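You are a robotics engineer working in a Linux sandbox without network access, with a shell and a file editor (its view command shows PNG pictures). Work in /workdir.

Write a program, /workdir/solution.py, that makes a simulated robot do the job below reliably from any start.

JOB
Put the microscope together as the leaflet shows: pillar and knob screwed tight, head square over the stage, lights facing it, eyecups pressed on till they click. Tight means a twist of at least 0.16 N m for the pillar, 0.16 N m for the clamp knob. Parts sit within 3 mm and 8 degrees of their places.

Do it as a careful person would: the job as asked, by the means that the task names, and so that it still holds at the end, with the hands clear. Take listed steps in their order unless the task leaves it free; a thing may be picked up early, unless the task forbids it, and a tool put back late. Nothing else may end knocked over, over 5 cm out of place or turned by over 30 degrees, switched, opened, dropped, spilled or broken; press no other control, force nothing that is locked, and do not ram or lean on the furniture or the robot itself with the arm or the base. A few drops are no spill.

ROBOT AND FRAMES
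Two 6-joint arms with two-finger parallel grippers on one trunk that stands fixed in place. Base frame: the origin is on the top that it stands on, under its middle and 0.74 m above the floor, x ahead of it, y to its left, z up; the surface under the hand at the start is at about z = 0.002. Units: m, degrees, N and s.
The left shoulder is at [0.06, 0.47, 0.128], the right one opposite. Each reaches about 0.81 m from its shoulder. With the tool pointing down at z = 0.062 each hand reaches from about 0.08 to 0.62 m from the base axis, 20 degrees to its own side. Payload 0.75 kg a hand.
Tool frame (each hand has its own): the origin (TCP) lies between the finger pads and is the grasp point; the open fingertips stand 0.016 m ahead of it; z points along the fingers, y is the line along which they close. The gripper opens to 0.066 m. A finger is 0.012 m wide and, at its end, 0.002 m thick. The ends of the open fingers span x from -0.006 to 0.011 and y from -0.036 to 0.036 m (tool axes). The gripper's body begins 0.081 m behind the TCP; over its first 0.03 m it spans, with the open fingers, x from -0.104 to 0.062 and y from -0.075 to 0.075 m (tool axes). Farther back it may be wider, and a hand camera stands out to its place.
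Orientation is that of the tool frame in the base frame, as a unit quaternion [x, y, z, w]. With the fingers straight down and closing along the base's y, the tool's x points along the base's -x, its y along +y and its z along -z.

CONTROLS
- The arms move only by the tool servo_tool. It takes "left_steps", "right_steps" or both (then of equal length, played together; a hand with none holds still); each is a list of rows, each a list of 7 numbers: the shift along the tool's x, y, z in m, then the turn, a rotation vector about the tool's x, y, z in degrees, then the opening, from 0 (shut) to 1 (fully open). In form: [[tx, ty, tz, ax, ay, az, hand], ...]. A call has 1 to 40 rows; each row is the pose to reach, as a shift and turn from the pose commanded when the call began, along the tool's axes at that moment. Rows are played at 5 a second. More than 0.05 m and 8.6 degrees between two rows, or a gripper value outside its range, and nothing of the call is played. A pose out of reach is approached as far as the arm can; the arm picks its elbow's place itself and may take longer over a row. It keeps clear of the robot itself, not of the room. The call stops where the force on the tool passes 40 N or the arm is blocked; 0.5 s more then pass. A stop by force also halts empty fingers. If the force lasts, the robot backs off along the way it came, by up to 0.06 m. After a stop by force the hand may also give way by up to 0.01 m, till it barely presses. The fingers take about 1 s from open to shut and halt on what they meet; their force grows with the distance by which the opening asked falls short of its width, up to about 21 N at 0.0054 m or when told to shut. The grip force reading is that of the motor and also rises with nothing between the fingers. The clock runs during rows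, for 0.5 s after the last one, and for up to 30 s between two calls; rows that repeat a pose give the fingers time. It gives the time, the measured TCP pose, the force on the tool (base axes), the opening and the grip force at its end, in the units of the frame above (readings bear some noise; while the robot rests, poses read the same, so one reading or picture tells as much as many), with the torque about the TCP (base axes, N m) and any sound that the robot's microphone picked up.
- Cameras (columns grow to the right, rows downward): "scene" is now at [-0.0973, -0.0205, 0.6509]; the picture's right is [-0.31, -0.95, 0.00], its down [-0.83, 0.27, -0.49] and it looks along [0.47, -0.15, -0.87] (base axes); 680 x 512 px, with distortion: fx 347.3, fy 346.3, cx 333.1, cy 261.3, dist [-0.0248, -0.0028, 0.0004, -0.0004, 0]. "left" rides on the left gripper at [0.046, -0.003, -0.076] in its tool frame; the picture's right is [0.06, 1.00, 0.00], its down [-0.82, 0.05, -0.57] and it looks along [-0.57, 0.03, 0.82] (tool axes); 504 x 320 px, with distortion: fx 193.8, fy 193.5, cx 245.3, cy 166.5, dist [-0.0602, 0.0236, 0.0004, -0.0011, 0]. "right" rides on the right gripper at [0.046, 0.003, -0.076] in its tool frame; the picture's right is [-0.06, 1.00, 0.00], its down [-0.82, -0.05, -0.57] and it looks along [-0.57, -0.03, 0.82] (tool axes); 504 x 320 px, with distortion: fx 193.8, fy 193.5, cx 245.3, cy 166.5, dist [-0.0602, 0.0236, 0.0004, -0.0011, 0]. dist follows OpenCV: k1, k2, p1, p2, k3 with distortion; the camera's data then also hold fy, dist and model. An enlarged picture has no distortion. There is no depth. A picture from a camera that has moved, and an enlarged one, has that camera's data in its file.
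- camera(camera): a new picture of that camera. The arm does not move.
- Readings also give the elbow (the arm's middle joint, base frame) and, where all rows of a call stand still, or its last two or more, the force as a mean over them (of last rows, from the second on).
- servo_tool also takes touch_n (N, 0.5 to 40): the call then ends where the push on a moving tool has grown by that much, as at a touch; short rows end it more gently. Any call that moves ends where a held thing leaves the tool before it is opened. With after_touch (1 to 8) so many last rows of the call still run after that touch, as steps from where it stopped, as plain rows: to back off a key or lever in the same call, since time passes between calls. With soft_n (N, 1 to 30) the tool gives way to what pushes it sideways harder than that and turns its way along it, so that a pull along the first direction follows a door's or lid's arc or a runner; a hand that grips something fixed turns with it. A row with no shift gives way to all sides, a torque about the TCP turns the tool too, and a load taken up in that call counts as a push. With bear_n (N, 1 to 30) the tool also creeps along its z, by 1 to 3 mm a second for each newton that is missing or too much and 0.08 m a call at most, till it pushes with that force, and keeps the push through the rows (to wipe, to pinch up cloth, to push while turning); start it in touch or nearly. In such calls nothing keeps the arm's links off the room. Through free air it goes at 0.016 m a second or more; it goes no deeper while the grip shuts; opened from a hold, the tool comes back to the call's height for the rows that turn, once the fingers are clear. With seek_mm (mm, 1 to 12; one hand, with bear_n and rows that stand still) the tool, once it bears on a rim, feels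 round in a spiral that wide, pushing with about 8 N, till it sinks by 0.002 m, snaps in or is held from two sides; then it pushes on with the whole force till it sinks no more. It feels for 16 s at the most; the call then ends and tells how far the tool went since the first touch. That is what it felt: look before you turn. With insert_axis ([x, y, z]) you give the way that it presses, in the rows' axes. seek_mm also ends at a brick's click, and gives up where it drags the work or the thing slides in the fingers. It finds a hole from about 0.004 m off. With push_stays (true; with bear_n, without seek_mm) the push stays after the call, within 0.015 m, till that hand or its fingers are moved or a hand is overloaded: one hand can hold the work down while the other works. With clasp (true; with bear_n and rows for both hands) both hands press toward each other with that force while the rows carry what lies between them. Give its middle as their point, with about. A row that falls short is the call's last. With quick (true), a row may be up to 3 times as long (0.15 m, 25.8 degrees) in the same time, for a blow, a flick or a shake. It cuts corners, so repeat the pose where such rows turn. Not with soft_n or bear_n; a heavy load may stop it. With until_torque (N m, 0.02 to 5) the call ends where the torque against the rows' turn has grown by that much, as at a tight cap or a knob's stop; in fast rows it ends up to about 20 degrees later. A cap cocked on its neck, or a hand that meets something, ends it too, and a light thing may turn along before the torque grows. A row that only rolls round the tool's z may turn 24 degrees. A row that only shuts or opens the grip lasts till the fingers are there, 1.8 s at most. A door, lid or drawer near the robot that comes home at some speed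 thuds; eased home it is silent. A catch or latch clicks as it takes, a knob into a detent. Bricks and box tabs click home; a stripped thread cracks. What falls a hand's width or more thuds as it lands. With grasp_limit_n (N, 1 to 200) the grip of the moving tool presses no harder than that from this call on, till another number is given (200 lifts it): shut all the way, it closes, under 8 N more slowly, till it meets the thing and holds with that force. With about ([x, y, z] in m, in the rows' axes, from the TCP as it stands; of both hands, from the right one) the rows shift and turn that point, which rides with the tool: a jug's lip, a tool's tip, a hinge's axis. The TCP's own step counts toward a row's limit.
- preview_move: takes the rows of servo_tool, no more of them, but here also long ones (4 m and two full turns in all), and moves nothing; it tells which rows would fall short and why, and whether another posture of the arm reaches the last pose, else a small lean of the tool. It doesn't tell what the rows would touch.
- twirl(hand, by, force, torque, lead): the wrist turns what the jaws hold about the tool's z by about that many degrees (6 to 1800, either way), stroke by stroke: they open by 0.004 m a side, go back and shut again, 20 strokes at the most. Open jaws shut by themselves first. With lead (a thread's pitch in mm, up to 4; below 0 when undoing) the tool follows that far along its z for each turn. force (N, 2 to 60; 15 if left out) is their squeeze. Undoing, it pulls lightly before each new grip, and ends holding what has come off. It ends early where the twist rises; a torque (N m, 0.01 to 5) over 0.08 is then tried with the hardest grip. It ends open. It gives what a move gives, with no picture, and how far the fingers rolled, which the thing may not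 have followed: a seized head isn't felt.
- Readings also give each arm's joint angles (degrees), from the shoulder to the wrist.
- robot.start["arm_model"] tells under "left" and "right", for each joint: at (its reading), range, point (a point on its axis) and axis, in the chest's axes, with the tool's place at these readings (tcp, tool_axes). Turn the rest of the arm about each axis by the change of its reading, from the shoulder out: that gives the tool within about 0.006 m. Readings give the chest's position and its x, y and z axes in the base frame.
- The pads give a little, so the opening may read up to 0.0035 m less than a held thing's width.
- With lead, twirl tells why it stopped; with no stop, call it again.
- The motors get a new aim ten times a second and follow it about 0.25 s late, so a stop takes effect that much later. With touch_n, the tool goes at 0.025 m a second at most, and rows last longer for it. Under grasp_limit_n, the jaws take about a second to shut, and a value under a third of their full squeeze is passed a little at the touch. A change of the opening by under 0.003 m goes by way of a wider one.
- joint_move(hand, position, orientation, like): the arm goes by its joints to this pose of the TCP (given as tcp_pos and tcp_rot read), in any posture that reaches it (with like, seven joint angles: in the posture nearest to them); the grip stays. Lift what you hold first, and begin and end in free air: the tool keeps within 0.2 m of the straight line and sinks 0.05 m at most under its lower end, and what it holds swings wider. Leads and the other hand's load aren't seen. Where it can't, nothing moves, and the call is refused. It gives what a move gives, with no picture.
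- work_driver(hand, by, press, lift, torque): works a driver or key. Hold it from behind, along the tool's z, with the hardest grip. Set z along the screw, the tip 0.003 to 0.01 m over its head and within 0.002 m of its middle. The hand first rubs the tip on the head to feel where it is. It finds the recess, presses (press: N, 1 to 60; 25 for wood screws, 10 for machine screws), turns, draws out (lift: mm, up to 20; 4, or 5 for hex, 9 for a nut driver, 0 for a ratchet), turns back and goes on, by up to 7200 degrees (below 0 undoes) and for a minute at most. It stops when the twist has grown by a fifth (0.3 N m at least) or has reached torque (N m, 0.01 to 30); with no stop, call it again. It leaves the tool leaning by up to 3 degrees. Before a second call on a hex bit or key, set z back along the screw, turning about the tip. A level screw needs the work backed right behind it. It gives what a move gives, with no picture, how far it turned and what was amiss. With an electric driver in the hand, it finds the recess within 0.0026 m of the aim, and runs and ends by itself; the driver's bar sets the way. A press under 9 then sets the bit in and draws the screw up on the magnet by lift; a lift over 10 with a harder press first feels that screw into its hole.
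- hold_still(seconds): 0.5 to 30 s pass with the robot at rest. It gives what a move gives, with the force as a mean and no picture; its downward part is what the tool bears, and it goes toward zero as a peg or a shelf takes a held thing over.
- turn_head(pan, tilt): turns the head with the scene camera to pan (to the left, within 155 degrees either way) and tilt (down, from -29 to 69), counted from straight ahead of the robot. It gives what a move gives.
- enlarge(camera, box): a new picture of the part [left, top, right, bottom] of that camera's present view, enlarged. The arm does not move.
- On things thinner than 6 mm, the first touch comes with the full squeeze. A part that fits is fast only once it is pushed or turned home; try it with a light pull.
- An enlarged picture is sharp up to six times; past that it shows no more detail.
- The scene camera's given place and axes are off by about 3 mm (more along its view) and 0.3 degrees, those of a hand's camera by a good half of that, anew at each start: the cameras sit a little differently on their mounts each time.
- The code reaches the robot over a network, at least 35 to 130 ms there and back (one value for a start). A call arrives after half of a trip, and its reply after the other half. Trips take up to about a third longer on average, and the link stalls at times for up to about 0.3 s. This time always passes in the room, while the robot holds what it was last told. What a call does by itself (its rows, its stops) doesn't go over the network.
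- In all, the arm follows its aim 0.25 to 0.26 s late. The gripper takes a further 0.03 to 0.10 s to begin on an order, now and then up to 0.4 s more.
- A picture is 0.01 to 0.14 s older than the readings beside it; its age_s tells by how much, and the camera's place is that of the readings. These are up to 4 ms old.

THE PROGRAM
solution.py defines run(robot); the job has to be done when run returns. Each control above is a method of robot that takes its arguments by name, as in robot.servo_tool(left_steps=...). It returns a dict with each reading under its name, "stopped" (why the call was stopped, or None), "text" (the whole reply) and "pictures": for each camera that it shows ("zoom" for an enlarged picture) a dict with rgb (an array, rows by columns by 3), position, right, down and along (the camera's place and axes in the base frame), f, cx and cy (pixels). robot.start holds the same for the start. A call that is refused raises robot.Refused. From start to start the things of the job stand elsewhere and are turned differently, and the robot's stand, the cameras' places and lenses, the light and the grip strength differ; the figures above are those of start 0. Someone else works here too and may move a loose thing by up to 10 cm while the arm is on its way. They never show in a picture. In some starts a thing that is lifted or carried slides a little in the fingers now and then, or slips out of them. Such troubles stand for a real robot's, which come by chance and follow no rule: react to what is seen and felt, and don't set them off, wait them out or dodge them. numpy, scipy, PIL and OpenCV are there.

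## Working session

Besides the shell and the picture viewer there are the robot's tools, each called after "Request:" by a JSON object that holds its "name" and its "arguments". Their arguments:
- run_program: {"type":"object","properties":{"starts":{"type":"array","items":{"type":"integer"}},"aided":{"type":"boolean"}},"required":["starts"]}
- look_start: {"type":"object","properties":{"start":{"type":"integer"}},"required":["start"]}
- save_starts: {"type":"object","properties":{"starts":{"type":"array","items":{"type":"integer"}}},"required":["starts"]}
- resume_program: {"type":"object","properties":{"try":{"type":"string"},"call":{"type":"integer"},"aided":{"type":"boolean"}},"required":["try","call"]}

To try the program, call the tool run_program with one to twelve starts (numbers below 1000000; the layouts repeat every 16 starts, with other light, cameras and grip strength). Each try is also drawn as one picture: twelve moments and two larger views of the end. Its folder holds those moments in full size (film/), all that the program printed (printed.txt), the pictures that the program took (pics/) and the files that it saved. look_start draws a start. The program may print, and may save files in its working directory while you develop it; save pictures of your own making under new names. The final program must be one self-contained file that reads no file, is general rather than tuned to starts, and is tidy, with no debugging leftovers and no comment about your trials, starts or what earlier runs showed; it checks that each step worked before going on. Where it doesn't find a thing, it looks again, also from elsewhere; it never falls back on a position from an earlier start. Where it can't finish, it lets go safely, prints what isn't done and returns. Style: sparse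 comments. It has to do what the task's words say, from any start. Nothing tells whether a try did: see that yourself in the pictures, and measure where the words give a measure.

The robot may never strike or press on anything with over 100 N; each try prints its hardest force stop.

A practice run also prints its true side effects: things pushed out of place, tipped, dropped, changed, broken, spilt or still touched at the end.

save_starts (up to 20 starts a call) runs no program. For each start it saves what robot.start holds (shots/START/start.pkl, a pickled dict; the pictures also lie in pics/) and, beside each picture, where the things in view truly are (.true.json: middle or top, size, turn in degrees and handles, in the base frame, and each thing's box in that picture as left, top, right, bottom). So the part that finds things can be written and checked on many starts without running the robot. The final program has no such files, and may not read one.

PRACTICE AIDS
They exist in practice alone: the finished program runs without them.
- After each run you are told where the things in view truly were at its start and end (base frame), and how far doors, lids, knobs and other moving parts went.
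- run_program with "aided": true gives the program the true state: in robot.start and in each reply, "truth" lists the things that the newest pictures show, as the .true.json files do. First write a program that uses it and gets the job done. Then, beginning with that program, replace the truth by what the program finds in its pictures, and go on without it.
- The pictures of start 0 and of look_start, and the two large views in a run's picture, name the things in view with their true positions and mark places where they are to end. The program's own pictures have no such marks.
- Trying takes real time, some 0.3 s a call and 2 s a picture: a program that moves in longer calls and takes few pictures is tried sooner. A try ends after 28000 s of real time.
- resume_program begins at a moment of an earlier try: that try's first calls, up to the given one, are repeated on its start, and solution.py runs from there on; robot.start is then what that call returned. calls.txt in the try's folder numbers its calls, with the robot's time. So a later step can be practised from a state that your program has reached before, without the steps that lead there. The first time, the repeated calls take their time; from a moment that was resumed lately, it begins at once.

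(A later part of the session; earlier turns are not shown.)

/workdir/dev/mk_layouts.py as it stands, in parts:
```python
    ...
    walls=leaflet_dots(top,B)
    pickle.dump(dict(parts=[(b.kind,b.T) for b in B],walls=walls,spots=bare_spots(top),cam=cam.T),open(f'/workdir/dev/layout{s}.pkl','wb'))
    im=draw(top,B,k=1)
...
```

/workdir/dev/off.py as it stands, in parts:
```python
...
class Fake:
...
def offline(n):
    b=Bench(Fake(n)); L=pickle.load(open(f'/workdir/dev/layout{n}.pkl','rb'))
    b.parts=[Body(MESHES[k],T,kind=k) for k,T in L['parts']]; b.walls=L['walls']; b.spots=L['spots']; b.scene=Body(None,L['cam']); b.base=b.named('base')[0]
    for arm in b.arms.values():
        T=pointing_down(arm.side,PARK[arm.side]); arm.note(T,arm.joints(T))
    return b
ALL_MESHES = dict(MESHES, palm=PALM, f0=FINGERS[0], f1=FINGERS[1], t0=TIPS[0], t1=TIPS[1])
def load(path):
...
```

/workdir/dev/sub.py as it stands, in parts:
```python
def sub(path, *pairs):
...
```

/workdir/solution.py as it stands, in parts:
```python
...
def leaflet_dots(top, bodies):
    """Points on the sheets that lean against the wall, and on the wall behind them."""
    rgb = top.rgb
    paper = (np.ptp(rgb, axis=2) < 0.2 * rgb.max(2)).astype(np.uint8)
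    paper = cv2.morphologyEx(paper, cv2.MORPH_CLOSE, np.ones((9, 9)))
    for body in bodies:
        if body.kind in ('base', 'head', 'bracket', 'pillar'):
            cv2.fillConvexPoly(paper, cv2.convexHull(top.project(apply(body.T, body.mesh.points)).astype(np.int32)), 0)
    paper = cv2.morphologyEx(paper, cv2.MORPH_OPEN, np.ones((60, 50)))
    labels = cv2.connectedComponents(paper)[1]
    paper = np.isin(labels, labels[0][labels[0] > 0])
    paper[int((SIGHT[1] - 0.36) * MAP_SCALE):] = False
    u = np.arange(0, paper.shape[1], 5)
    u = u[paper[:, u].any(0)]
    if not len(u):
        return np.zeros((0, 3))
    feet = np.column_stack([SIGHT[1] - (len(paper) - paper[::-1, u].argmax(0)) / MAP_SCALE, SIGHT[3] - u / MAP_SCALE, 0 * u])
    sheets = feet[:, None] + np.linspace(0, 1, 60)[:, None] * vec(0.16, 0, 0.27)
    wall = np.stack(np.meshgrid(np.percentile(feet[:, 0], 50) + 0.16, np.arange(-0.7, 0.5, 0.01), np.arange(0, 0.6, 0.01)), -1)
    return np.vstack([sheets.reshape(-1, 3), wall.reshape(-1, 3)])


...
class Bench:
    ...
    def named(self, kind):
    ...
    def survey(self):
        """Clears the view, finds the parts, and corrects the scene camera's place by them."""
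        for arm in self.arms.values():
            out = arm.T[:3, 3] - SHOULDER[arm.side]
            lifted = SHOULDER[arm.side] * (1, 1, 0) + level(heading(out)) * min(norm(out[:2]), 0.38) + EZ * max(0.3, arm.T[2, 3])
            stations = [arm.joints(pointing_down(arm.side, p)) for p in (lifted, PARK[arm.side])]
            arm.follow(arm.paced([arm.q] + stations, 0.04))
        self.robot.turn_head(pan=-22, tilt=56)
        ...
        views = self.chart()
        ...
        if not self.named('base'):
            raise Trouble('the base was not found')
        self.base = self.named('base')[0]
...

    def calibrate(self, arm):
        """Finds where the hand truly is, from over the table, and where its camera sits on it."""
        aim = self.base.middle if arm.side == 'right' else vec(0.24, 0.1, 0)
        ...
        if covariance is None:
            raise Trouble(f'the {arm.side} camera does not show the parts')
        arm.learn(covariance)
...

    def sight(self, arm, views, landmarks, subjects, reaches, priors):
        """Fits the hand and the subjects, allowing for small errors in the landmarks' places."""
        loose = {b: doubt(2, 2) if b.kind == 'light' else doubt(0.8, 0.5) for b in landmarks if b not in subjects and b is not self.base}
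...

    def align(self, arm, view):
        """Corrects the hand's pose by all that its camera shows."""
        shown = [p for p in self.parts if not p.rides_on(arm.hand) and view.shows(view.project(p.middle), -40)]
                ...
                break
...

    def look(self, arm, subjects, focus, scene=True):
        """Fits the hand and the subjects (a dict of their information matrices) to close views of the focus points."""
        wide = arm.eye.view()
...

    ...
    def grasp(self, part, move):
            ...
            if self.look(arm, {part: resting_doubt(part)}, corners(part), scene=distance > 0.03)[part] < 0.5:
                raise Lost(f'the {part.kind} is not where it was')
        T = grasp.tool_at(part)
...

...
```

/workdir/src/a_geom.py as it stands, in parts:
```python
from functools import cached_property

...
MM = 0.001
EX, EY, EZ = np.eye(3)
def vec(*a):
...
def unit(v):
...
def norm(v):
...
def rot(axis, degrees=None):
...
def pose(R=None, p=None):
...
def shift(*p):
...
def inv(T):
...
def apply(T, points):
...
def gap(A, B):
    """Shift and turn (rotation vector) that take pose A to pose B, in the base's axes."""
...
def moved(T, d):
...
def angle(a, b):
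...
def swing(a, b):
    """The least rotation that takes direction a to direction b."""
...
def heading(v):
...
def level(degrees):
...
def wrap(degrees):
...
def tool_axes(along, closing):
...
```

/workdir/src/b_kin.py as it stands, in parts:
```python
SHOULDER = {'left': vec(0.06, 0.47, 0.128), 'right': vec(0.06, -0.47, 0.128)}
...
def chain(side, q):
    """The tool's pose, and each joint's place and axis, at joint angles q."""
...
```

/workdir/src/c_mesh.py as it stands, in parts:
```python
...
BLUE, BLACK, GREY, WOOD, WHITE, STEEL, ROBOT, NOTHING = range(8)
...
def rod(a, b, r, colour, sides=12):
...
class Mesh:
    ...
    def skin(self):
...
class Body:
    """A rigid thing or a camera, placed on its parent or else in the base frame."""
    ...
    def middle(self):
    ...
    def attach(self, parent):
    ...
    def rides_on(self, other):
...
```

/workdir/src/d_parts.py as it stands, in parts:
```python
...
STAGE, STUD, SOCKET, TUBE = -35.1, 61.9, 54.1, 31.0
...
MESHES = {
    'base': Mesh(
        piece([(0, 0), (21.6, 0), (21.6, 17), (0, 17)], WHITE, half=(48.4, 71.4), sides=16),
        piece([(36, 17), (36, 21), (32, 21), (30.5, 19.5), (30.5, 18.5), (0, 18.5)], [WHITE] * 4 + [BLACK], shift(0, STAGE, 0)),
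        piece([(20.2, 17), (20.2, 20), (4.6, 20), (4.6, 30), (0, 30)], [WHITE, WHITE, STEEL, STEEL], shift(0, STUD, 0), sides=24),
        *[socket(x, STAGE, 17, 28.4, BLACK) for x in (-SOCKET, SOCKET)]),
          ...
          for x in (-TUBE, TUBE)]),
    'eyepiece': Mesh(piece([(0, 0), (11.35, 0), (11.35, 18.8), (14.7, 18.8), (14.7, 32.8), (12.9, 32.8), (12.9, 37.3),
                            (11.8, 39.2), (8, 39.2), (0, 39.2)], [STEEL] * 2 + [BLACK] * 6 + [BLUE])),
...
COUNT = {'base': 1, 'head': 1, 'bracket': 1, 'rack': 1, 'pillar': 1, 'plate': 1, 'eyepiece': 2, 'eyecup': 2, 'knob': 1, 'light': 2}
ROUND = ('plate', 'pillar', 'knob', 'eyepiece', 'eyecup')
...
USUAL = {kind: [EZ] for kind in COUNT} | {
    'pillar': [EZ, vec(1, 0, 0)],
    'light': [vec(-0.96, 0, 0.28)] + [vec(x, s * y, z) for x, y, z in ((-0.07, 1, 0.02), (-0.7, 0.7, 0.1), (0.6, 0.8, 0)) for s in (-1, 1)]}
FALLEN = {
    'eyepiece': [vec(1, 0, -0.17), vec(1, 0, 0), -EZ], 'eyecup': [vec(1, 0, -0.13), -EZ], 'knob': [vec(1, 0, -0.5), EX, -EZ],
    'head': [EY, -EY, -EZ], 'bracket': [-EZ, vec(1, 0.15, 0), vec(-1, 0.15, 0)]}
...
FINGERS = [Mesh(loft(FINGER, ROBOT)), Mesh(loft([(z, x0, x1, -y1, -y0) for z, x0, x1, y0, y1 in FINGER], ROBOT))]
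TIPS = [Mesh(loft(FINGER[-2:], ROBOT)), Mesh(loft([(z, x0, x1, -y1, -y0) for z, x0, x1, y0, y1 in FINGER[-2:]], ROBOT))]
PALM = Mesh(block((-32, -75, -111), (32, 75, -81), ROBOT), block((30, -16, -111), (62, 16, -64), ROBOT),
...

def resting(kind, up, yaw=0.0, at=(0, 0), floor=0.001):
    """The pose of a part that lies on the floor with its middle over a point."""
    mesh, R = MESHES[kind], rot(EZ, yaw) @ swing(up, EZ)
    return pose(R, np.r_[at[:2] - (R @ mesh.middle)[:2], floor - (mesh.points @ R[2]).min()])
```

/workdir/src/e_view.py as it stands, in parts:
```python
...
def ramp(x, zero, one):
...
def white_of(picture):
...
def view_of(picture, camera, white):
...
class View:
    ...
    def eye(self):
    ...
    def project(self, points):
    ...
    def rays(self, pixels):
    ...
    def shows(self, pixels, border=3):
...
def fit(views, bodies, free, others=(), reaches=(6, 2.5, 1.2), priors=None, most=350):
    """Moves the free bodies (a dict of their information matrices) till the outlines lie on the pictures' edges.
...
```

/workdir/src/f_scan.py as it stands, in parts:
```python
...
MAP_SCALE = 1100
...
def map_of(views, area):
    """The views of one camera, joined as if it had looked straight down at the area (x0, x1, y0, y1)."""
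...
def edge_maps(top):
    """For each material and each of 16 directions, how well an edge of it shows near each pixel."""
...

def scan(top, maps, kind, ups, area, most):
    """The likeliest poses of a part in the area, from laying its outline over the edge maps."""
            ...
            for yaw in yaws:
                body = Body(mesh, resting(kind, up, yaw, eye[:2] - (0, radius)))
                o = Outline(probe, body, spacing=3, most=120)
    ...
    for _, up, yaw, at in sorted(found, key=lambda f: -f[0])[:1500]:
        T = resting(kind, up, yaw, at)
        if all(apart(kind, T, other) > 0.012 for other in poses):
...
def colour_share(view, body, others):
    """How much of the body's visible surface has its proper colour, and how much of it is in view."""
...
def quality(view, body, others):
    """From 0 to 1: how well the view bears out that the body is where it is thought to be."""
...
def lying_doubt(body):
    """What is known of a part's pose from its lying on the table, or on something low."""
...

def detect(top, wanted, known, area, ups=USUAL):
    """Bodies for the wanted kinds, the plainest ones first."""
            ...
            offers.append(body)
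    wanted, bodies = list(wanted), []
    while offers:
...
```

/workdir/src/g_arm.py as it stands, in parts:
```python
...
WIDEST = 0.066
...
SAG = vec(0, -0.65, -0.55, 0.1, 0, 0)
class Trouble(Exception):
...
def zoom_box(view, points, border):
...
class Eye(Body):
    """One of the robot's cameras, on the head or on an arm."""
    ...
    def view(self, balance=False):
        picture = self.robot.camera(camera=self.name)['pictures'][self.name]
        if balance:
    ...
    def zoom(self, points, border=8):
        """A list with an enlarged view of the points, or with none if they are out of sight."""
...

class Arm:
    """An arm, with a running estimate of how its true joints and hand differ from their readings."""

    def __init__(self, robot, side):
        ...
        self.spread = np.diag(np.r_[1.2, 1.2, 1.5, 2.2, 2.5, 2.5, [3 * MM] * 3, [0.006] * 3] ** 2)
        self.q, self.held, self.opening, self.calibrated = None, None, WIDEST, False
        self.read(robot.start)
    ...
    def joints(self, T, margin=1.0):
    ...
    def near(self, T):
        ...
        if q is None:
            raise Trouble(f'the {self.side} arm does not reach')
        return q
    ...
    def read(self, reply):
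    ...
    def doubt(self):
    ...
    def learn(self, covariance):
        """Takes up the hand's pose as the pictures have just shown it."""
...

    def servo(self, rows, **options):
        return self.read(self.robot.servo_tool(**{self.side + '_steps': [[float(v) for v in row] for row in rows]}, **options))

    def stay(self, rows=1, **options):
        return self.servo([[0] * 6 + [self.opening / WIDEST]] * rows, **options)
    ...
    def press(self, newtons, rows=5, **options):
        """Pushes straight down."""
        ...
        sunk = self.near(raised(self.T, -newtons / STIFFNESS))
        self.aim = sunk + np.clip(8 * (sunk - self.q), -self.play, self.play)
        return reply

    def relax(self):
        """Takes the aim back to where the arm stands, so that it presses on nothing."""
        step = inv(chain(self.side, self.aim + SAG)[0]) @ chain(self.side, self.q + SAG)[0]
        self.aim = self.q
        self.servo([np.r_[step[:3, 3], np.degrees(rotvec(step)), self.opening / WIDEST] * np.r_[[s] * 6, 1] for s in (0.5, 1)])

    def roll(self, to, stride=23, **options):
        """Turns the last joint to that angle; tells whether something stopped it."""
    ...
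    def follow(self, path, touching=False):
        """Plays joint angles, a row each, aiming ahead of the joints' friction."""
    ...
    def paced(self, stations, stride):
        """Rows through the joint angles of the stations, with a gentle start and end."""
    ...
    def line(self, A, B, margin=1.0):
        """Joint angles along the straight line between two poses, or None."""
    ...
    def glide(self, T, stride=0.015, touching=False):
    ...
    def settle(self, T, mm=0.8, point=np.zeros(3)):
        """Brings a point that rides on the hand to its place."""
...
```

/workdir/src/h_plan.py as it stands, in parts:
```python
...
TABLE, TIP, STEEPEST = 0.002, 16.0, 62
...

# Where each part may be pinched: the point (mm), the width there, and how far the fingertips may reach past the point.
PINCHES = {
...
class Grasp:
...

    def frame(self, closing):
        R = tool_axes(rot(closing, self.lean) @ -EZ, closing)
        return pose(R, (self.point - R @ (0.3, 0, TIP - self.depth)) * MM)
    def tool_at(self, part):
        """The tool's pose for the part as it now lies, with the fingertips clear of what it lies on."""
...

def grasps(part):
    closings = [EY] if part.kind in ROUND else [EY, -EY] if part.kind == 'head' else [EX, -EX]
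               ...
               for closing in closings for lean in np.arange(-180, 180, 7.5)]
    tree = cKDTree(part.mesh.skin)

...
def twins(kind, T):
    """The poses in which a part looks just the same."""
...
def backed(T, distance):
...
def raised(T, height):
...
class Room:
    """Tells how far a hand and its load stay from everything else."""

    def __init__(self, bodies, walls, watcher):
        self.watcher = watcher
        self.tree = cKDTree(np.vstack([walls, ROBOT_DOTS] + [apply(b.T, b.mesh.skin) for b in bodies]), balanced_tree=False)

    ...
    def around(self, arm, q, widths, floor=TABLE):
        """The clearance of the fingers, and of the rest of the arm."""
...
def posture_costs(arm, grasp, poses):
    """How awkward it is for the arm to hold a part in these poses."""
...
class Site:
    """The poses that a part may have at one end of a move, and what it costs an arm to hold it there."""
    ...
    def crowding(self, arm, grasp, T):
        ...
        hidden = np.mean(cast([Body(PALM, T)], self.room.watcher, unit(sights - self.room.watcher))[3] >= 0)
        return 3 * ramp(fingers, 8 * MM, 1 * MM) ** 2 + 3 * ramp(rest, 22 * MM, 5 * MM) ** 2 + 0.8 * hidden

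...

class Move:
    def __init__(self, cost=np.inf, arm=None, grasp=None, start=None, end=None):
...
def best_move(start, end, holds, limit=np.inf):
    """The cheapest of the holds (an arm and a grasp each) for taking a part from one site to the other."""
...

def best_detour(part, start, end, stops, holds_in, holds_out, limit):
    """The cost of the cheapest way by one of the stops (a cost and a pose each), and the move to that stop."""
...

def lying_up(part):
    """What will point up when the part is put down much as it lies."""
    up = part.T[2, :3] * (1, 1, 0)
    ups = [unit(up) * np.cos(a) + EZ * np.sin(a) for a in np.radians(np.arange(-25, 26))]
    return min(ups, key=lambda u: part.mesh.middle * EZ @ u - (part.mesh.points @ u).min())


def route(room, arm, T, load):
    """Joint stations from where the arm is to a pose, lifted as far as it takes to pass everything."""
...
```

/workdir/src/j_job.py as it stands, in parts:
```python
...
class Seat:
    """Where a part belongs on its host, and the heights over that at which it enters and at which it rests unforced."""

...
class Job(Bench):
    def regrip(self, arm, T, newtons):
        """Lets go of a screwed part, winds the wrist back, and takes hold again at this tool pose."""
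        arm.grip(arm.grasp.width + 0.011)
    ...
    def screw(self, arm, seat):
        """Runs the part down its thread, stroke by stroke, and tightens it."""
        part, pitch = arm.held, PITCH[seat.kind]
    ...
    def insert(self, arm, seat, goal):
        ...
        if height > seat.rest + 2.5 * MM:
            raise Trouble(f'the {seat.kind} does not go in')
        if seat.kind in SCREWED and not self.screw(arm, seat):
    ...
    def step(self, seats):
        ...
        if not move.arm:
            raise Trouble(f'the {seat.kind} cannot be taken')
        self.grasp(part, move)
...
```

```bash
cd /workdir; cp -r src /tmp/src_ctx3; python - <<'E'
exec(open('dev/sub.py').read())
sub('src/d_parts.py',
 ("TIPS = [", "PALM = "), "",
 "\n\ndef resting(", "LINK = Mesh(rod((0, 0, -50), (0, 0, 350), 60, ROBOT))\n\n\ndef resting(")
sub('src/f_scan.py',
 "def scan(top, maps, kind, ups, area, most):", "def scan(top, maps, kind, ups, area, floor, most):",
 "eye[:2] - (0, radius)))", "eye[:2] - (0, radius), floor))",
 "T = resting(kind, up, yaw, at)", "T = resting(kind, up, yaw, at, floor)",
 ("def detect(", "    wanted, bodies = list"), '''def detect(top, wanted, known, area, ups=USUAL, floor=0.001, guesses=()):
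    """Bodies for the wanted kinds, the plainest ones first."""
    maps, offers = edge_maps(top), []
    for kind in dict.fromkeys(wanted):
        poses = scan(top, maps, kind, ups.get(kind, []), area, floor, 24 if kind == 'light' else 8)
        for T in poses + [T for k, T in guesses if k == kind]:
            body = Body(MESHES[kind], T, kind=kind)
            fit([top], [body], {body: lying_doubt(body)}, known, (4, 2.5, 1.5), most=150)
            offers.append(body)
''')
sub('src/g_arm.py',
 "self.q, self.held, self.opening, self.calibrated = None, None, WIDEST, False",
 "self.q, self.held, self.grasp, self.opening = None, None, None, WIDEST\n        self.calibrated = self.clicked = False",
 ("    def servo(self", "    def stay("), '''    def links(self):
        """Bodies that enclose the upper arm, the forearm and the hand."""
        T, places, _ = chain(self.side, self.q)
        ends = [*places[1:4], T[:3, 3]]
        return [Body(LINK, pose(swing(EZ, b - a), a)) for a, b in zip(ends[:2], ends[1:])] + [self.hand] + self.fingers

    def servo(self, rows, **options):
        reply = self.read(self.robot.servo_tool(**{self.side + '_steps': [[float(v) for v in row] for row in rows]}, **options))
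        self.clicked |= 'click' in reply['text']
        if 'commanded pose is now the measured' in reply['text']:
            self.aim = self.q - SAG
        return reply

''',
 "        ends = [*places[1:4], T[:3, 3]]\n        return [Body(LINK, pose(swing(EZ, b - a), a)) for a, b in zip(ends[:2], ends[1:])]",
 "        return [Body(LINK, pose(swing(EZ, b - a), a)) for a, b in zip(places[1:3], places[2:4])]",
 "T, places, _ = chain(self.side, self.q)\n        return [Body(LINK", "places = chain(self.side, self.q)[1]\n        return [Body(LINK",
 "                self.aim = self.q\n                raise Trouble", "                raise Trouble",
 "        self.aim = sunk + np.clip(8 * (sunk - self.q), -self.play, self.play)\n        return reply",
 "        if not reply['stopped']:\n            self.aim = sunk + np.clip(8 * (sunk - self.q), -self.play, self.play)",
)
sub('src/h_plan.py',
 ("# Where each part may be pinched", "    def frame("), '''# Where each part may be pinched: the point (mm), the width there, the way across, how far the tips may pass the point, and a cost.
PINCHES = {
    'plate': [((0, 0, 6), 59.6, EY, (3.0,), 0)],
    'light': [((0, 0, z), 15.6, EX, (7.0, 4.5, 2.5), cost) for z, cost in ((23, 0), (27, 0.15), (19, 0.3))] + [((0, 0, 45), 5.6, EX, (4.5, 2.5), 3)],
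    'pillar': [((0, 0, 83), 30, EY, (13.0,), 0), ((0, 0, 62), 30, EY, (10.0, 7.0), 0.15)],
    'bracket': [((0, 74, 30), 31.6, EX, (10.0,), 0), ((0, 60, 22), 42.4, EZ, (10.0,), 3)],
    'knob': [((0, 0, 17.5), 33.2, EY, (10.0,), 0)],
    'head': [((0, 0, 66), 55, EY, (6.5,), 0), ((0, 0, 30), 48.6, EX, (8.0,), 3)],
    'eyepiece': [((0, 0, 27), 29.4, EY, (6.0,), 0)],
    'eyecup': [((0, 0, 14), 38, EY, (8.0,), 0)],
}
SCREWED = ('pillar', 'knob')
MAKESHIFT = 3


class Grasp:
    def __init__(self, mesh, point, width, closing, lean, depth, cost, play):
        self.point, self.closing, self.lean, self.depth, self.cost = vec(*point), closing, lean, depth, cost
        self.width, self.opening = width * MM, min(width * MM + play, WIDEST)
        self.tool = self.frame(closing)
        x, _, z = apply(inv(self.tool), mesh.points).T
        self.standoff = max(0.04, 0.03 - z[np.abs(x) < 0.022].min(initial=0))

''',
 "        R = tool_axes(rot(closing, self.lean) @ -EZ, closing)",
 "        R = tool_axes(rot(closing, self.lean) @ (EX if abs(closing[2]) == 1 else -EZ), closing)",
 ("def grasps(part):", "    tree = cKDTree(part.mesh.skin)"), '''def grasps(part, cramped=False):
    """The ways to hold a part as it lies; the cramped ones open less and take it anywhere."""
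    def closings(way):
        if part.kind == 'light':
            across = unit(np.cross(part.T[2, :3], EZ))
            return [across, -across] if part.T[2, 2] < 0.9 else [level(a) for a in range(0, 360, 45)]
        return [way] if part.kind in ROUND else [way, -way]

    options = [Grasp(part.mesh, point, width, closing, lean, depth, cost + 0.25 * k, 0.009 if cramped and cost < MAKESHIFT else 0.016)
               for point, width, way, depths, cost in PINCHES[part.kind] if cramped or cost < MAKESHIFT
               for k, depth in enumerate(depths) for closing in closings(way) for lean in np.arange(-180, 180, 7.5)]
''',
 ("    def __init__(self, bodies, walls, watcher):", "        self.tree"), '''    def __init__(self, bodies, walls, watcher, shunned=()):
        self.watcher, self.shunned = watcher, shunned
''',
 "        return 3 * ramp(fingers, 8 * MM, 1 * MM) ** 2 + 3 * ramp(rest, 22 * MM, 5 * MM) ** 2 + 0.8 * hidden",
 "        failed = sum(norm(d[:3]) < 0.02 and norm(d[3:]) < 0.5 for d in (gap(T, P) for P in self.room.shunned))\n"
 "        return 3 * ramp(fingers, 8 * MM, 1 * MM) ** 2 + 3 * ramp(rest, 22 * MM, 5 * MM) ** 2 + 0.8 * hidden + 1.5 * failed",
 "class Move:", '''class Anywhere:
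    """The site of a part that is in the hand already, or that has no further goal."""

    def postures(self, arm, grasp):
        return np.zeros(1)

    def best(self, arm, grasp):
        return 0.0, None


class Move:''',
 ("def best_detour(", "def lying_up("), '''def best_detour(room, part, start, end, stops, holds_in, holds_out, limit=30):
    """The cost of the cheapest way by one of the stops (a cost and its poses each), and the move to that stop."""
    if not stops:
        return np.inf, Move()
    poses = np.array([T for _, twin in stops for T in twin])
    firsts = np.cumsum([0] + [len(twin) for _, twin in stops[:-1]])
    bounds, usable = np.array([cost for cost, _ in stops]), []
    for site, holds in (start, holds_in), (end, holds_out):
        bound = np.full(len(stops), np.inf)
        usable.append([])
        for arm, grasp in sorted(holds, key=lambda hold: hold[1].cost + site.postures(*hold).min()):
            if site.postures(arm, grasp).min() < limit:
                here = grasp.cost + np.minimum.reduceat(posture_costs(arm, grasp, poses), firsts)
                if np.any(here + site.postures(arm, grasp).min() < np.minimum(bound + 1, limit)) and site.best(arm, grasp)[0] < limit:
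                    bound = np.minimum(bound, here + site.best(arm, grasp)[0])
                    usable[-1].append((arm, grasp))
        bounds = bounds + bound
    best = (limit, Move())
    for k in np.argsort(bounds)[:60]:
        if bounds[k] >= best[0] - 0.5:
            break
        stop, left = Site(room, part, stops[k][1]), best[0] - stops[k][0]
        onward = best_move(stop, end, usable[1], left).cost
        first = best_move(start, stop, usable[0], left - onward)
        if first.arm:
            best = (stops[k][0] + first.cost + onward, first)
    return best if best[1].arm else (np.inf, Move())


''',
 ("def lying_up(", "def route("), '''def lying_up(part):
    """What will point up when the part is put on its side, much as it lies."""
    up = part.T[2, :3] * (1, 1, 0) if part.kind == 'light' else EX
    ups = [unit(up + 1e-9) * np.cos(a) + EZ * np.sin(a) for a in np.radians(np.arange(-25, 26))]
    return min(ups, key=lambda u: part.mesh.middle * EZ @ u - (part.mesh.points @ u).min())


''')
E
cat > src/i_bench.py <<'E'


# ---------------------------------------------------------------- seeing the bench

AREA = (0.04, 0.62, -0.6, 0.27)
SIGHT = (0.02, 0.76, -0.68, 0.36)
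PARK = {'left': (0.27, 0.45, 0.3), 'right': (0.27, -0.56, 0.3)}
LOOKOUTS = [('right', 0.24, -0.46), ('right', 0.44, -0.42), ('right', 0.2, -0.22), ('left', 0.26, 0.2), ('right', 0.42, -0.16)]
BASE_DOUBT = doubt((1, 1, 0.1), (0.05, 0.05, 0.5))


class Lost(Trouble):
    def __init__(self, part, how='is not where it was'):
        super().__init__(f'the {part.kind} {how}')
        self.part = part


def pointing_down(side, place):
    place = vec(*place)
    return pose(tool_axes(-EZ, level(heading(place - SHOULDER[side]) + 90)), place)


def corners(body):
    return apply(body.T, body.mesh.points[::5])


def blot(image, top, bodies):
    for body in bodies:
        hull = cv2.convexHull(top.project(apply(body.T, body.mesh.points)).astype(np.int32))
        cv2.fillConvexPoly(image, hull, 0)
        cv2.polylines(image, [hull], True, 0, 9)
    return image


def leaflet_dots(top, bodies):
    """Points on the sheets that lean against the wall, and on the wall behind them."""
    rgb = top.rgb
    paper = (np.ptp(rgb, axis=2) < 0.2 * rgb.max(2)).astype(np.uint8)
    paper = cv2.morphologyEx(paper, cv2.MORPH_CLOSE, np.ones((9, 9)))
    paper = blot(paper, top, [b for b in bodies if b.kind in ('base', 'head', 'bracket', 'pillar')])
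    paper = cv2.morphologyEx(paper, cv2.MORPH_OPEN, np.ones((60, 50)))
    labels = cv2.connectedComponents(paper)[1]
    paper = np.isin(labels, labels[0][labels[0] > 0])
    paper[int((SIGHT[1] - 0.36) * MAP_SCALE):] = False
    u = np.arange(0, paper.shape[1], 5)
    u = u[paper[:, u].any(0)]
    if not len(u):
        return np.zeros((0, 3))
    feet = np.column_stack([SIGHT[1] - (len(paper) - paper[::-1, u].argmax(0)) / MAP_SCALE, SIGHT[3] - u / MAP_SCALE, 0 * u])
    sheets = feet[:, None] + np.linspace(0, 1, 60)[:, None] * vec(0.16, 0, 0.27)
    wall = np.stack(np.meshgrid(np.percentile(feet[:, 0], 50) + 0.16, np.arange(-0.7, 0.5, 0.01), np.arange(0, 0.6, 0.01)), -1)
    return np.vstack([sheets.reshape(-1, 3), wall.reshape(-1, 3)])


def bare_spots(top, bodies):
    """Places on the table, each with the distance to the nearest edge that is not one of these bodies'."""
    smooth = cv2.GaussianBlur(top.rgb, (0, 0), 1.2)
    slope = np.linalg.norm(np.dstack([cv2.Sobel(smooth, -1, *d) for d in ((1, 0), (0, 1))]), axis=2)
    plain = (blot(slope, top, bodies) < 0.25) & top.seen
    clear = cv2.distanceTransform(plain.astype(np.uint8), cv2.DIST_L2, 5) / MAP_SCALE
    places = np.array([(x, y, 0) for x in np.arange(0.1, 0.5, 0.02) for y in np.arange(-0.5, 0.11, 0.02)])
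    u, v = top.project(places).astype(int).T
    return places, clear[v, u]


class Bench:
    """Keeps track of the parts and the hands by what the cameras show."""

    def __init__(self, robot):
        self.robot = robot
        self.arms = {side: Arm(robot, side) for side in ('right', 'left')}
        self.missing = [Body(MESHES[kind], kind=kind) for kind, n in COUNT.items() for _ in range(n)]
        self.base = self.missing[0]
        self.parts, self.shunned, self.walls, self.scene = [], [], np.zeros((0, 3)), None

    def loose(self):
        return [p for p in self.parts if p.parent is None and p.kind in PINCHES]

    def room(self, *without):
        return Room([p for p in self.parts if p not in without], self.walls, self.scene.T[:3, 3], self.shunned)

    def robot_bodies(self):
        return [b for arm in self.arms.values() for b in [arm.hand] + arm.fingers]

    def carry(self, arm, T):
        load = apply(arm.held.local, arm.held.mesh.skin[::3]) if arm.held else np.zeros((0, 3))
        arm.follow(arm.paced(route(self.room(arm.held), arm, T, load), 0.03 if arm.held else 0.04))

    def park(self, arm):
        T = pointing_down(arm.side, PARK[arm.side])
        if norm(arm.T[:3, 3] - T[:3, 3]) > 0.05:
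            self.carry(arm, T)

    def take_turn(self, arm):
        for other in self.arms.values():
            if other is not arm:
                self.park(other)
        if not arm.calibrated:
            self.calibrate(arm)

    def chart(self):
        views = [self.scene.view(balance=not self.parts)]
        x0, x1, y0, y1 = AREA
        box = zoom_box(views[0], np.array([[x, y, z] for x in (x0, x1) for y in (y0, y1) for z in (0, 0.1)]), 0)
        return views + self.scene.tiles(box, 3, 3)

    def survey(self):
        """Clears the view, finds the parts, and corrects the scene camera's place by them."""
        for arm in self.arms.values():
            out = arm.T[:3, 3] - SHOULDER[arm.side]
            lifted = SHOULDER[arm.side] * (1, 1, 0) + level(heading(out)) * min(norm(out[:2]), 0.38) + EZ * max(0.3, arm.T[2, 3])
            stations = [arm.near(pointing_down(arm.side, p)) for p in (lifted, PARK[arm.side])]
            arm.follow(arm.paced([arm.q] + stations, 0.04))
        for pan, tilt in (-22, 56), (-32, 52), (-12, 60):
            self.robot.turn_head(pan=pan, tilt=tilt)
            self.scene = Eye(self.robot, 'scene', self.robot.camera(camera='scene')['pictures']['scene'])
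            views = self.chart()
            top = map_of(views, SIGHT)
            self.find(top, AREA)
            if self.base in self.parts:
                break
        else:
            raise Trouble('the base was not found')
        free = {p: lying_doubt(p) for p in self.parts}
        free[self.base], free[self.scene] = doubt((6, 6, 0.1), (0.05, 0.05, 5)), doubt(4, 0.4)
        fit(views[1:] + self.scene.zoom(corners(self.base)), self.parts, free, reaches=(3, 2, 1.2, 1))
        top = map_of(views, SIGHT)
        self.find_all(top)
        self.walls, self.spots = leaflet_dots(top, self.parts), bare_spots(top, self.parts)

    def find(self, top, area, **how):
        """Takes up those of the missing parts that the map shows."""
        wanted = [p for p in self.missing if p.parent is None]
        if wanted:
            for body in detect(top, [p.kind for p in wanted], self.parts + self.robot_bodies(), area, **how):
                part = next(p for p in self.missing if p.kind == body.kind and p.parent is None)
                part.T = resting('base', EZ, heading(body.T[:3, 0]), body.middle, TABLE) if part is self.base else body.T
                self.parts += [p for p in self.missing if p.rides_on(part)]
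                self.missing = [p for p in self.missing if p not in self.parts]

    def find_all(self, top, area=SIGHT):
        """Looks for the missing parts where they were, as they usually stand, as they lie after a fall, and on the base."""
        self.find(top, area, guesses=self.guesses())
        self.find(top, area, ups=FALLEN)
        if self.base in self.parts:
            x, y, _ = self.base.middle
            ups = {kind: USUAL[kind] + FALLEN.get(kind, []) for kind in PINCHES}
            self.find(top, (x - 0.1, x + 0.1, y - 0.1, y + 0.1), ups=ups, floor=0.021)

    def guesses(self):
        return [(p.kind, p.T) for p in self.missing if p.local[:3, 3].any()]

    def forget(self, part):
        part.attach(None)
        self.missing += [p for p in self.parts if p.rides_on(part)]
        self.parts = [p for p in self.parts if p not in self.missing]

    def strays(self, view, least, parts):
        """The parts that the view should show plainly, but does not."""
        others = self.parts + [b for arm in self.arms.values() for b in arm.links()]
        return [p for p in parts if colour_share(view, p, others)[1] > (0.3 if p is self.base else 0.8) and quality(view, p, others) < least]

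    def watch(self):
        for part in self.strays(self.scene.view(), 0.3, self.loose() + [self.base]):
            raise Lost(part)

    def review(self):
        """Looks the bench over again, and finds the parts that are no longer where they were."""
        for arm in self.arms.values():
            self.park(arm)
        top = map_of(self.chart(), SIGHT)
        for group in [self.base], [p for p in self.parts + self.missing if p is not self.base]:
            group = [p for p in group if p in self.parts and p.parent not in self.robot_bodies()]
            for part in self.strays(top, 1.0, group):
                if part.parent is None:
                    fit([top], [part], {part: 4 * (BASE_DOUBT / 10 if part is self.base else lying_doubt(part))}, self.parts, (3, 1.5))
            for part in self.strays(top, 0.5, group):
                self.forget(part)
            if self.base in self.missing:
                kept, self.missing = [p for p in self.missing if not p.rides_on(self.base)], [p for p in self.missing if p.rides_on(self.base)]
                self.find(top, SIGHT, guesses=self.guesses())
                self.missing += kept
        self.find_all(top)
        self.spots = bare_spots(top, self.parts)

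    def search(self, kind):
        """Looks for a part with the hands' cameras, from one place after another."""
        part = next(p for p in self.missing if p.kind == kind)
        aim = part.middle if part.local[:3, 3].any() else vec(0.35, -0.15, 0)
        for side, x, y in sorted(LOOKOUTS, key=lambda at: abs(norm(aim[:2] - at[1:]) - 0.22)):
            arm = self.arms[side]
            T = pose(tool_axes(-EZ, level(heading(aim - (x, y, 0)) + 90)), (x, y, 0.3))
            if arm.held or arm.joints(T) is None:
                continue
            self.take_turn(arm)
            arm.opening = WIDEST
            self.carry(arm, T)
            views = [arm.eye.view()]
            views += arm.eye.tiles([0, 0, *views[0].size], 2, 2)
            self.align(arm, views[0])
            self.find_all(map_of(views, SIGHT))
            if sum(p.kind == kind for p in self.missing) == 0 or part in self.parts:
                return
        raise Trouble(f'the {kind} is nowhere to be seen')

    def calibrate(self, arm):
        """Finds where the hand truly is, from over the table, and where its camera sits on it."""
        aim = self.base.middle if arm.side == 'right' else vec(0.24, 0.1, 0)
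        arm.opening = WIDEST
        self.carry(arm, pointing_down(arm.side, aim * (1, 1, 0) + (0, -0.04 if arm.side == 'right' else 0.04, 0.24)))
        wide = arm.eye.view(balance=True)
        tips = np.vstack([apply(f.T, np.array([[0, 0, 0.016], [0, 0, -0.02]])) for f in arm.fingers])
        fit(arm.eye.zoom(tips, 25), arm.fingers, {arm.eye: doubt(1.5, 0.1)}, reaches=(3, 2, 1))
        covariance = self.align(arm, wide)[1]
        if covariance is None:
            raise Trouble(f'the {arm.side} camera does not show the parts')
        arm.learn(covariance)
        arm.calibrated = True

    def sight(self, arm, views, landmarks, subjects, reaches, priors):
        """Fits the hand and the subjects, allowing for small errors in the landmarks' places."""
        loose = {b: doubt(2, 2) if b.kind == 'light' else doubt(0.8, 0.5) for b in landmarks if b not in subjects and b is not self.base}
        kept = {b: b.local for b in loose}
        share, covariance = fit(views, [b for b in dict.fromkeys([*subjects, *landmarks]) if b.mesh], {arm.hand: arm.doubt()} | subjects | loose,
                                self.parts + self.robot_bodies(), reaches, priors, most=160)
        for b, local in kept.items():
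            b.local = local
        return share, covariance[:6, :6]

    def align(self, arm, view):
        """Corrects the hand's pose by all that its camera shows."""
        shown = [p for p in self.parts if not p.rides_on(arm.hand) and view.shows(view.project(p.middle), -40)]
        prior, best = arm.T, (0.0, arm.T, None)
        root, chance = np.linalg.cholesky(np.linalg.inv(arm.doubt())), np.random.default_rng(0)
        reaches = (10, 5, 2.5, 1.5) if arm.calibrated else (25, 15, 8, 4, 2)
        for attempt in range(12 if shown else 0):
            arm.hand.T = moved(prior, root @ chance.normal(size=6) * (attempt > 0))
            share, covariance = self.sight(arm, [view], shown, {}, reaches, {arm.hand: prior})
            best = max(best, (share, arm.T, covariance), key=lambda b: b[0])
            if best[0] > (0.6 if arm.calibrated else 0.7) - 0.02 * attempt:
                break
        arm.hand.T = best[1] if best[0] > 0.35 else prior
        return shown, best[2] if best[0] > 0.35 else None

    def look(self, arm, subjects, focus, scene=True, least=0.45):
        """Fits the hand and the subjects (a dict of their information matrices) to close views of the focus points."""
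        wide = arm.eye.view()
        close = arm.eye.zoom(focus, 25)
        far = self.scene.zoom(focus, 14) if scene else []
        priors = {b: b.local for b in [arm.hand, self.scene, *subjects]}
        shown = self.align(arm, wide)[0]
        others = self.parts + self.robot_bodies()
        fit([wide] + far, list(subjects), subjects, others, (8, 5, 3), priors)
        views = [wide] + close + far
        parallax = {self.scene: doubt(0.1, 0.1, pivot=self.base.middle - self.scene.T[:3, 3])} if far else {}
        covariance = self.sight(arm, views, shown, subjects | parallax, (3, 1.8, 1), priors)[1]
        scores = {b: max(quality(v, b, others) for v in views) for b in subjects}
        if min(scores.values()) < least:
            for b, local in priors.items():
                b.local = local
            raise Lost(min(scores, key=scores.get))
        arm.learn(covariance)
        return scores
E
cat > src/j_hands.py <<'E'


# ---------------------------------------------------------------- picking and placing

LEAN = {'pillar': 0, 'knob': 0, 'eyecup': 16, 'eyepiece': 23, 'head': 16, 'bracket': 16}
DETOUR = 2.0


def held_doubt(arm, slip=1.0):
    """How a part can have moved between the fingers."""
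    pivot = apply(arm.T, vec(0, 0, 0.01)) - arm.held.T[:3, 3]
    return doubt(vec(2.5 * slip, 0.3, 2.5 * slip), vec(0.4, 6 * slip, 0.6), arm.T, pivot)


def distance(a, b):
    return cKDTree(apply(a.T, a.mesh.skin)).query(apply(b.T, b.mesh.skin[::3]))[0].min()


class Handler(Bench):
    def stops(self, part, room, side=None, room_wanted=1):
        """Poses in which the part may be put down for a while, upright or with that side up, each with a cost."""
        up = EZ if side is None else side
        span = np.linalg.norm(apply(resting(part.kind, up), part.mesh.points)[:, :2], axis=1).max()
        places, bare = self.spots
        free = np.array([room.free(np.array([p + EZ * z for z in (0.01, 0.04, 0.08)]), 0.16) for p in places])
        costs = room_wanted * ramp(free - span, 0.02 + 0.03 * room_wanted, 0.01) + 1.5 * ramp(bare - span, 0.012, -0.005)
        chosen = []
        for k in np.argsort(costs):
            if bare[k] > 0.6 * span and free[k] > span + 0.012 and all(norm(places[k] - places[j]) > 0.035 for j in chosen):
                chosen.append(k)
        yaws = [0] if part.kind in ROUND and side is None else range(0, 360, 30)
        return [(costs[k], twins(part.kind, resting(part.kind, up, yaw, places[k], TABLE))) for k in chosen[:40] for yaw in yaws]

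    def holds(self, part, cramped=False):
        """The holds (an arm and a grasp each) for a part as it lies, and those of them that serve to fit it."""
        holds = [(arm, grasp) for grasp in grasps(part, cramped) for arm in self.arms.values()]
        return holds, [(arm, grasp) for arm, grasp in holds if abs(grasp.lean) <= LEAN.get(part.kind, 180) and grasp.cost < MAKESHIFT]

    def plan(self, part, goals):
        """The cost of taking the part to one of the goals, the first move of that, and whether it is the only one."""
        room = self.room(part)
        start, end = Site(room, part, twins(part.kind, part.T)), Site(room, part, [raised(T, 2 * MM) for T in goals])
        holds, last = self.holds(part)
        direct = best_move(start, end, last)
        if direct.cost > DETOUR + 0.5 and best_move(start, Anywhere(), holds).arm:
            stops = self.stops(part, room, lying_up(part) if part.kind == 'light' else None)
            cost, move = best_detour(room, part, start, end, stops, holds, last, min(direct.cost - DETOUR, 30))
            if move.arm:
                return cost + DETOUR, move, False
        return direct.cost, direct, True

    def aside(self, part, cramped=False, hold=None):
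        """A move that puts the part down in the open, upright if that can be done."""
        room = self.room(part)
        holds, last = self.holds(part, cramped)
        start = Anywhere() if hold else Site(room, part, twins(part.kind, part.T))
        last = [(arm, grasp) for arm, grasp in last if arm.side == 'right']
        sides = [None] * (part.kind != 'light') + [part.side if hold else lying_up(part)] * (part.kind in ROUND + ('light',))
        for side in sides if hold or best_move(start, Anywhere(), holds).arm else []:
            stops = [(cost, poses) for cost, poses in self.stops(part, room, side, 3) if hold or norm(poses[0][:2, 3] - part.T[:2, 3]) > 0.07]
            move = best_detour(room, part, start, Anywhere(), stops, [hold] if hold else holds, last if side is None else holds)[1]
            if move.arm:
                return move
        return Move()

    def resting_on(self, part):
        """The loose parts that would be lifted along with this one."""
        way = cKDTree(np.vstack([apply(raised(part.T, h), part.mesh.skin) for h in (0.005, 0.01, 0.02, 0.035)]))
        return [p for p in self.loose() if p is not part and way.query(apply(p.T, p.mesh.skin), distance_upper_bound=0.01)[0].min() < 1.8 * MM]

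    def in_the_way(self, part, cramped):
        """The loose parts without which the fingers would get at this one."""
        near = sorted((p for p in self.loose() if p is not part and distance(p, part) < 0.1), key=lambda p: distance(p, part))
        holds = self.holds(part, cramped)[0]
        for group in [[p] for p in near[:4]] + [near[:k] for k in range(2, len(near) + 1)]:
            if best_move(Site(self.room(part, *group), part, twins(part.kind, part.T)), Anywhere(), holds).arm:
                yield from group

    def approach(self, part, move):
        """Goes to the part, looks at it closely, and puts the open fingers round it."""
        arm, grasp = move.arm, move.grasp
        self.take_turn(arm)
        part.T, arm.opening, arm.grasp = move.start, grasp.opening, grasp
        self.intent = grasp.tool_at(part)
        self.carry(arm, backed(self.intent, grasp.standoff))
        self.watch()
        for distance in (grasp.standoff, 0.018):
            arm.settle(backed(grasp.tool_at(part), distance), 2.5)
            unsure = lying_doubt(part) * 2 if part.parent is None else doubt(1, 1)
            self.look(arm, {part: unsure}, corners(part), scene=distance > 0.03, least=0.5)
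        T = grasp.tool_at(part)
        arm.settle(backed(T, 0.018), min(2.5, (grasp.opening - grasp.width) / MM / 4))
        arm.glide(backed(T, 0.006), 0.006)
        arm.settle(backed(T, 0.005), 1.2)
        arm.glide(T, 0.003, touching=True)

    def pick(self, part, move):
        arm, grasp = move.arm, move.grasp
        self.approach(part, move)
        arm.grip(0)
        if not -0.005 < arm.width - grasp.width < 0.003:
            raise Lost(part, 'was missed')
        part.side = lying_up(part)
        part.attach(arm.hand)
        closing = part.local[1, :3] * (1, 1, 0) if part.kind in ROUND + ('light',) else grasp.closing
        point, R = apply(part.local, grasp.point * MM), swing(part.local[:3, :3] @ closing, EY)
        part.local, arm.held = pose(R, point * (1, 0, 1) - R @ point) @ part.local, part

    def lift(self, arm, height):
        """Goes straight up that far, or as far as the arm can."""
        for share in (1, 0.75, 0.5, 0.25):
            if arm.line(arm.T, raised(arm.T, share * height), -3):
                return arm.glide(raised(arm.T, share * height), 0.008, touching=True)

    def hover(self, arm, host, seat, height):
        """Holds the part over its seat on the host, as both cameras see them."""
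        part = arm.held
        target = lambda h: raised(host.T @ seat, h) @ inv(part.local)
        self.intent = target(0)
        self.carry(arm, target(height + 0.012))
        if not host.mesh:
            self.watch()
        for slip, h in ((1, height + 0.012), (0.15, height), (0.1, height)):
            arm.settle(target(h), 2)
            subjects = {part: held_doubt(arm, slip)} | ({host: doubt(0.8, 0.8), self.base: BASE_DOUBT} if host.mesh else {})
            self.look(arm, subjects, np.vstack([corners(part), apply(host.T @ seat, part.mesh.points[::5])]))
            d = gap(arm.T, target(h))
            if (h == height or not host.mesh) and norm(d[:2]) < 3 * MM and np.degrees(norm(d[3:])) < 2.5:
                break
        q = arm.joints(target(0), 0)
        fingers, rest = (0, 0) if q is None else self.room(part).around(arm, q, (arm.grasp.opening, arm.width), TABLE - 1.5 * MM)
        if fingers < 1.2 * MM or rest < 3 * MM:
            raise Trouble(f'the {part.kind} sits badly in the fingers')

    def lower(self, arm, host, seat, entry, rest=0.0, newtons=5):
        """Lets the part down past the rim at the entry height; gives the height at which it came to rest."""
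        part = arm.held
        target = lambda h: raised(host.T @ seat, h) @ inv(part.local)
        height = lambda: part.T[2, 3] - (host.T @ seat)[2, 3]
        arm.glide(target(entry + 0.005), 0.006)
        arm.settle(target(entry + 0.004), 0.9 if host.mesh else 2, part.local[:3, 3])
        arm.glide(target(max(entry - 0.004, rest - 0.001)), 0.003, touching=True)
        before = np.inf
        while rest - 0.006 < height() < before - 1.5 * MM:
            before = height()
            arm.press(newtons)
        return height()

    def let_go(self, arm, parent=None):
        part, arm.held = arm.held, None
        part.attach(parent)
        arm.relax()
        arm.grip(arm.grasp.opening)
        self.back_off(arm)

    def back_off(self, arm):
        for share in (1, 0.75, 0.5):
            if arm.line(arm.T, backed(arm.T, share * arm.grasp.standoff), -3):
                return arm.glide(backed(arm.T, share * arm.grasp.standoff), 0.012)

    def set_down(self, arm, T):
        part, table = arm.held, Body()
        self.hover(arm, table, T, 0.01)
        if self.lower(arm, table, T, 0.002, newtons=2) > 0.008:
            raise Trouble(f'something is under the {part.kind}')
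        self.let_go(arm)
        self.look(arm, {part: lying_doubt(part)}, corners(part), least=0.6)

    def put_aside(self, arm):
        """Puts down what the hand holds, as it holds it now."""
        grasp = copy(arm.grasp)
        grasp.tool = inv(arm.held.local)
        move = self.aside(arm.held, hold=(arm, grasp))
        if not move.arm:
            move = self.aside(arm.held, hold=(arm, arm.grasp))
        if not move.arm:
            raise Trouble(f'there is no place for the {arm.held.kind}')
        self.set_down(arm, move.end)
E
git mv 2>/dev/null; rm -f src/j_job.py
cat > src/k_job.py <<'E'


# ---------------------------------------------------------------- the job

PITCH = {'pillar': 1.5 * MM, 'knob': 1.25 * MM}
TIGHT, WRIST = 0.25, 160
MOST_SETBACKS, MOST_MOVES = 14, 60


def place(x, y, z, yaw=0):
    return pose(rot(EZ, yaw), vec(x, y, z) * MM)


class Seat:
    """Where a part belongs on its host, and the heights over that at which it enters and at which it rests unforced."""

    def __init__(self, kind, below, local, entry, rest=0.0):
        self.kind, self.below, self.local, self.entry, self.rest = kind, below, local, entry * MM, rest * MM
        self.part, self.fast = None, False

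    @property
    def T(self):
        return (self.below.part or self.below).T @ self.local

    def miss(self, part):
        """How far the part is off this seat: its shift, and its tilt and turn in degrees."""
        d = inv(self.T) @ part.T
        turn = 0 if self.kind in ROUND else wrap(2 * heading(d[:3, 0])) / 2 if self.kind == 'head' else heading(d[:3, 0])
        return d[:3, 3], angle(d[:3, 2], EZ), turn

    def holds(self, part):
        offset, tilt, turn = self.miss(part)
        offset[2] -= np.clip(offset[2], 0, self.rest)
        return norm(offset) < 2.4 * MM and tilt < 6 and abs(turn) < (20 if self.kind == 'light' else 4)


def seats_on(base):
    """The leaflet's steps, each a list of seats."""
    ground = Seat('base', None, None, 0)
    ground.part = base
    bracket = Seat('bracket', ground, place(0, STAGE, 115.3), 53)
    head = Seat('head', bracket, place(0, 0, -12.3), 42.3)
    eyepieces = [Seat('eyepiece', head, place(x, 0, 84.2), 18.8) for x in (-TUBE, TUBE)]
    return [[Seat('plate', ground, place(0, STAGE, 18.7), 2.5)],
            [Seat('light', ground, place(x, STAGE, 19.8, yaw), 9) for x, yaw in ((SOCKET, 180), (-SOCKET, 0))],
            [Seat('pillar', ground, place(0, STUD, 20.7), 10, 4.5)],
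            [bracket], [Seat('knob', ground, place(0, STUD, 160), 9, 8)], [head], eyepieces,
            [Seat('eyecup', seat, place(0, 0, 32.8), 6.4, 3) for seat in eyepieces]]


class Job(Handler):
    def __init__(self, robot):
        super().__init__(robot)
        self.steps = seats_on(self.base)
        self.seats = [seat for step in self.steps for seat in step]
        self.intent = self.latest = None

    def guesses(self):
        seats = [s for s in self.seats if not s.part and s.below.part in self.parts]
        return super().guesses() + [(s.kind, s.T) for s in seats]

    def take_stock(self):
        """Notes which seats are filled."""
        for seat in self.seats:
            if seat.part and (seat.part.parent is None or not seat.below.part):
                seat.part.attach(None)
                seat.part, seat.fast = None, False
            if not seat.part and seat.below.part in self.parts:
                for part in self.loose():
                    if part.kind == seat.kind and seat.holds(part) and not seat.part:
                        part.attach(seat.below.part)
                        seat.part, seat.fast = part, not seat.rest

    def regrip(self, arm, T, newtons):
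        """Lets go of a screwed part, winds the wrist back, and takes hold again at this tool pose."""
        arm.grip(arm.grasp.width + 0.011)
        arm.roll(-WRIST)
        arm.settle(pose(tool_axes(-EZ, arm.T[:3, 1]), T[:3, 3]), 1.3)
        arm.grip(0, newtons)

    def catches(self, arm):
        """Starts the thread, and tries it with a light pull."""
        arm.roll(WRIST, 12, until_torque=0.1)
        T = arm.T
        arm.glide(raised(T, 0.004), 0.003, touching=True)
        caught = arm.T[2, 3] < T[2, 3] + 2.2 * MM
        arm.relax()
        return caught

    def screw(self, arm, seat):
        """Runs the part down its thread, stroke by stroke, and tightens it."""
        pitch, stopped = PITCH[seat.kind], False
        grip, left = seat.T @ shift(0, 0, arm.grasp.tool[2, 3]), np.clip(seat.miss(arm.held)[0][2], 0, seat.rest - pitch)
        for _ in range(int(seat.rest / pitch * 1.2) + 7):
            self.regrip(arm, raised(grip, max(left, 0)), 200 if stopped else 8)
            if stopped:
                if arm.roll(arm.q[5] + 70, 2, until_torque=TIGHT):
                    arm.grip(arm.grasp.opening)
                    arm.held.T = seat.T
                    return True
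                arm.grip(0, 8)
            before = arm.q[5]
            stopped = arm.roll(WRIST, until_torque=0.1)
            left -= (arm.q[5] - before) / 360 * pitch
        return False

    def click(self, arm):
        for newtons in (10, 15, 20, 25):
            if not arm.clicked:
                arm.press(newtons)
        return arm.clicked

    def insert(self, arm, seat, goal):
        """Puts the held part into its seat, or on its thread."""
        part, host, screwed = arm.held, seat.below.part, seat.kind in SCREWED
        local = inv(host.T) @ goal
        if screwed:
            local = local @ pose(rot(EZ, arm.near(goal @ inv(part.local))[5] + WRIST - 10))
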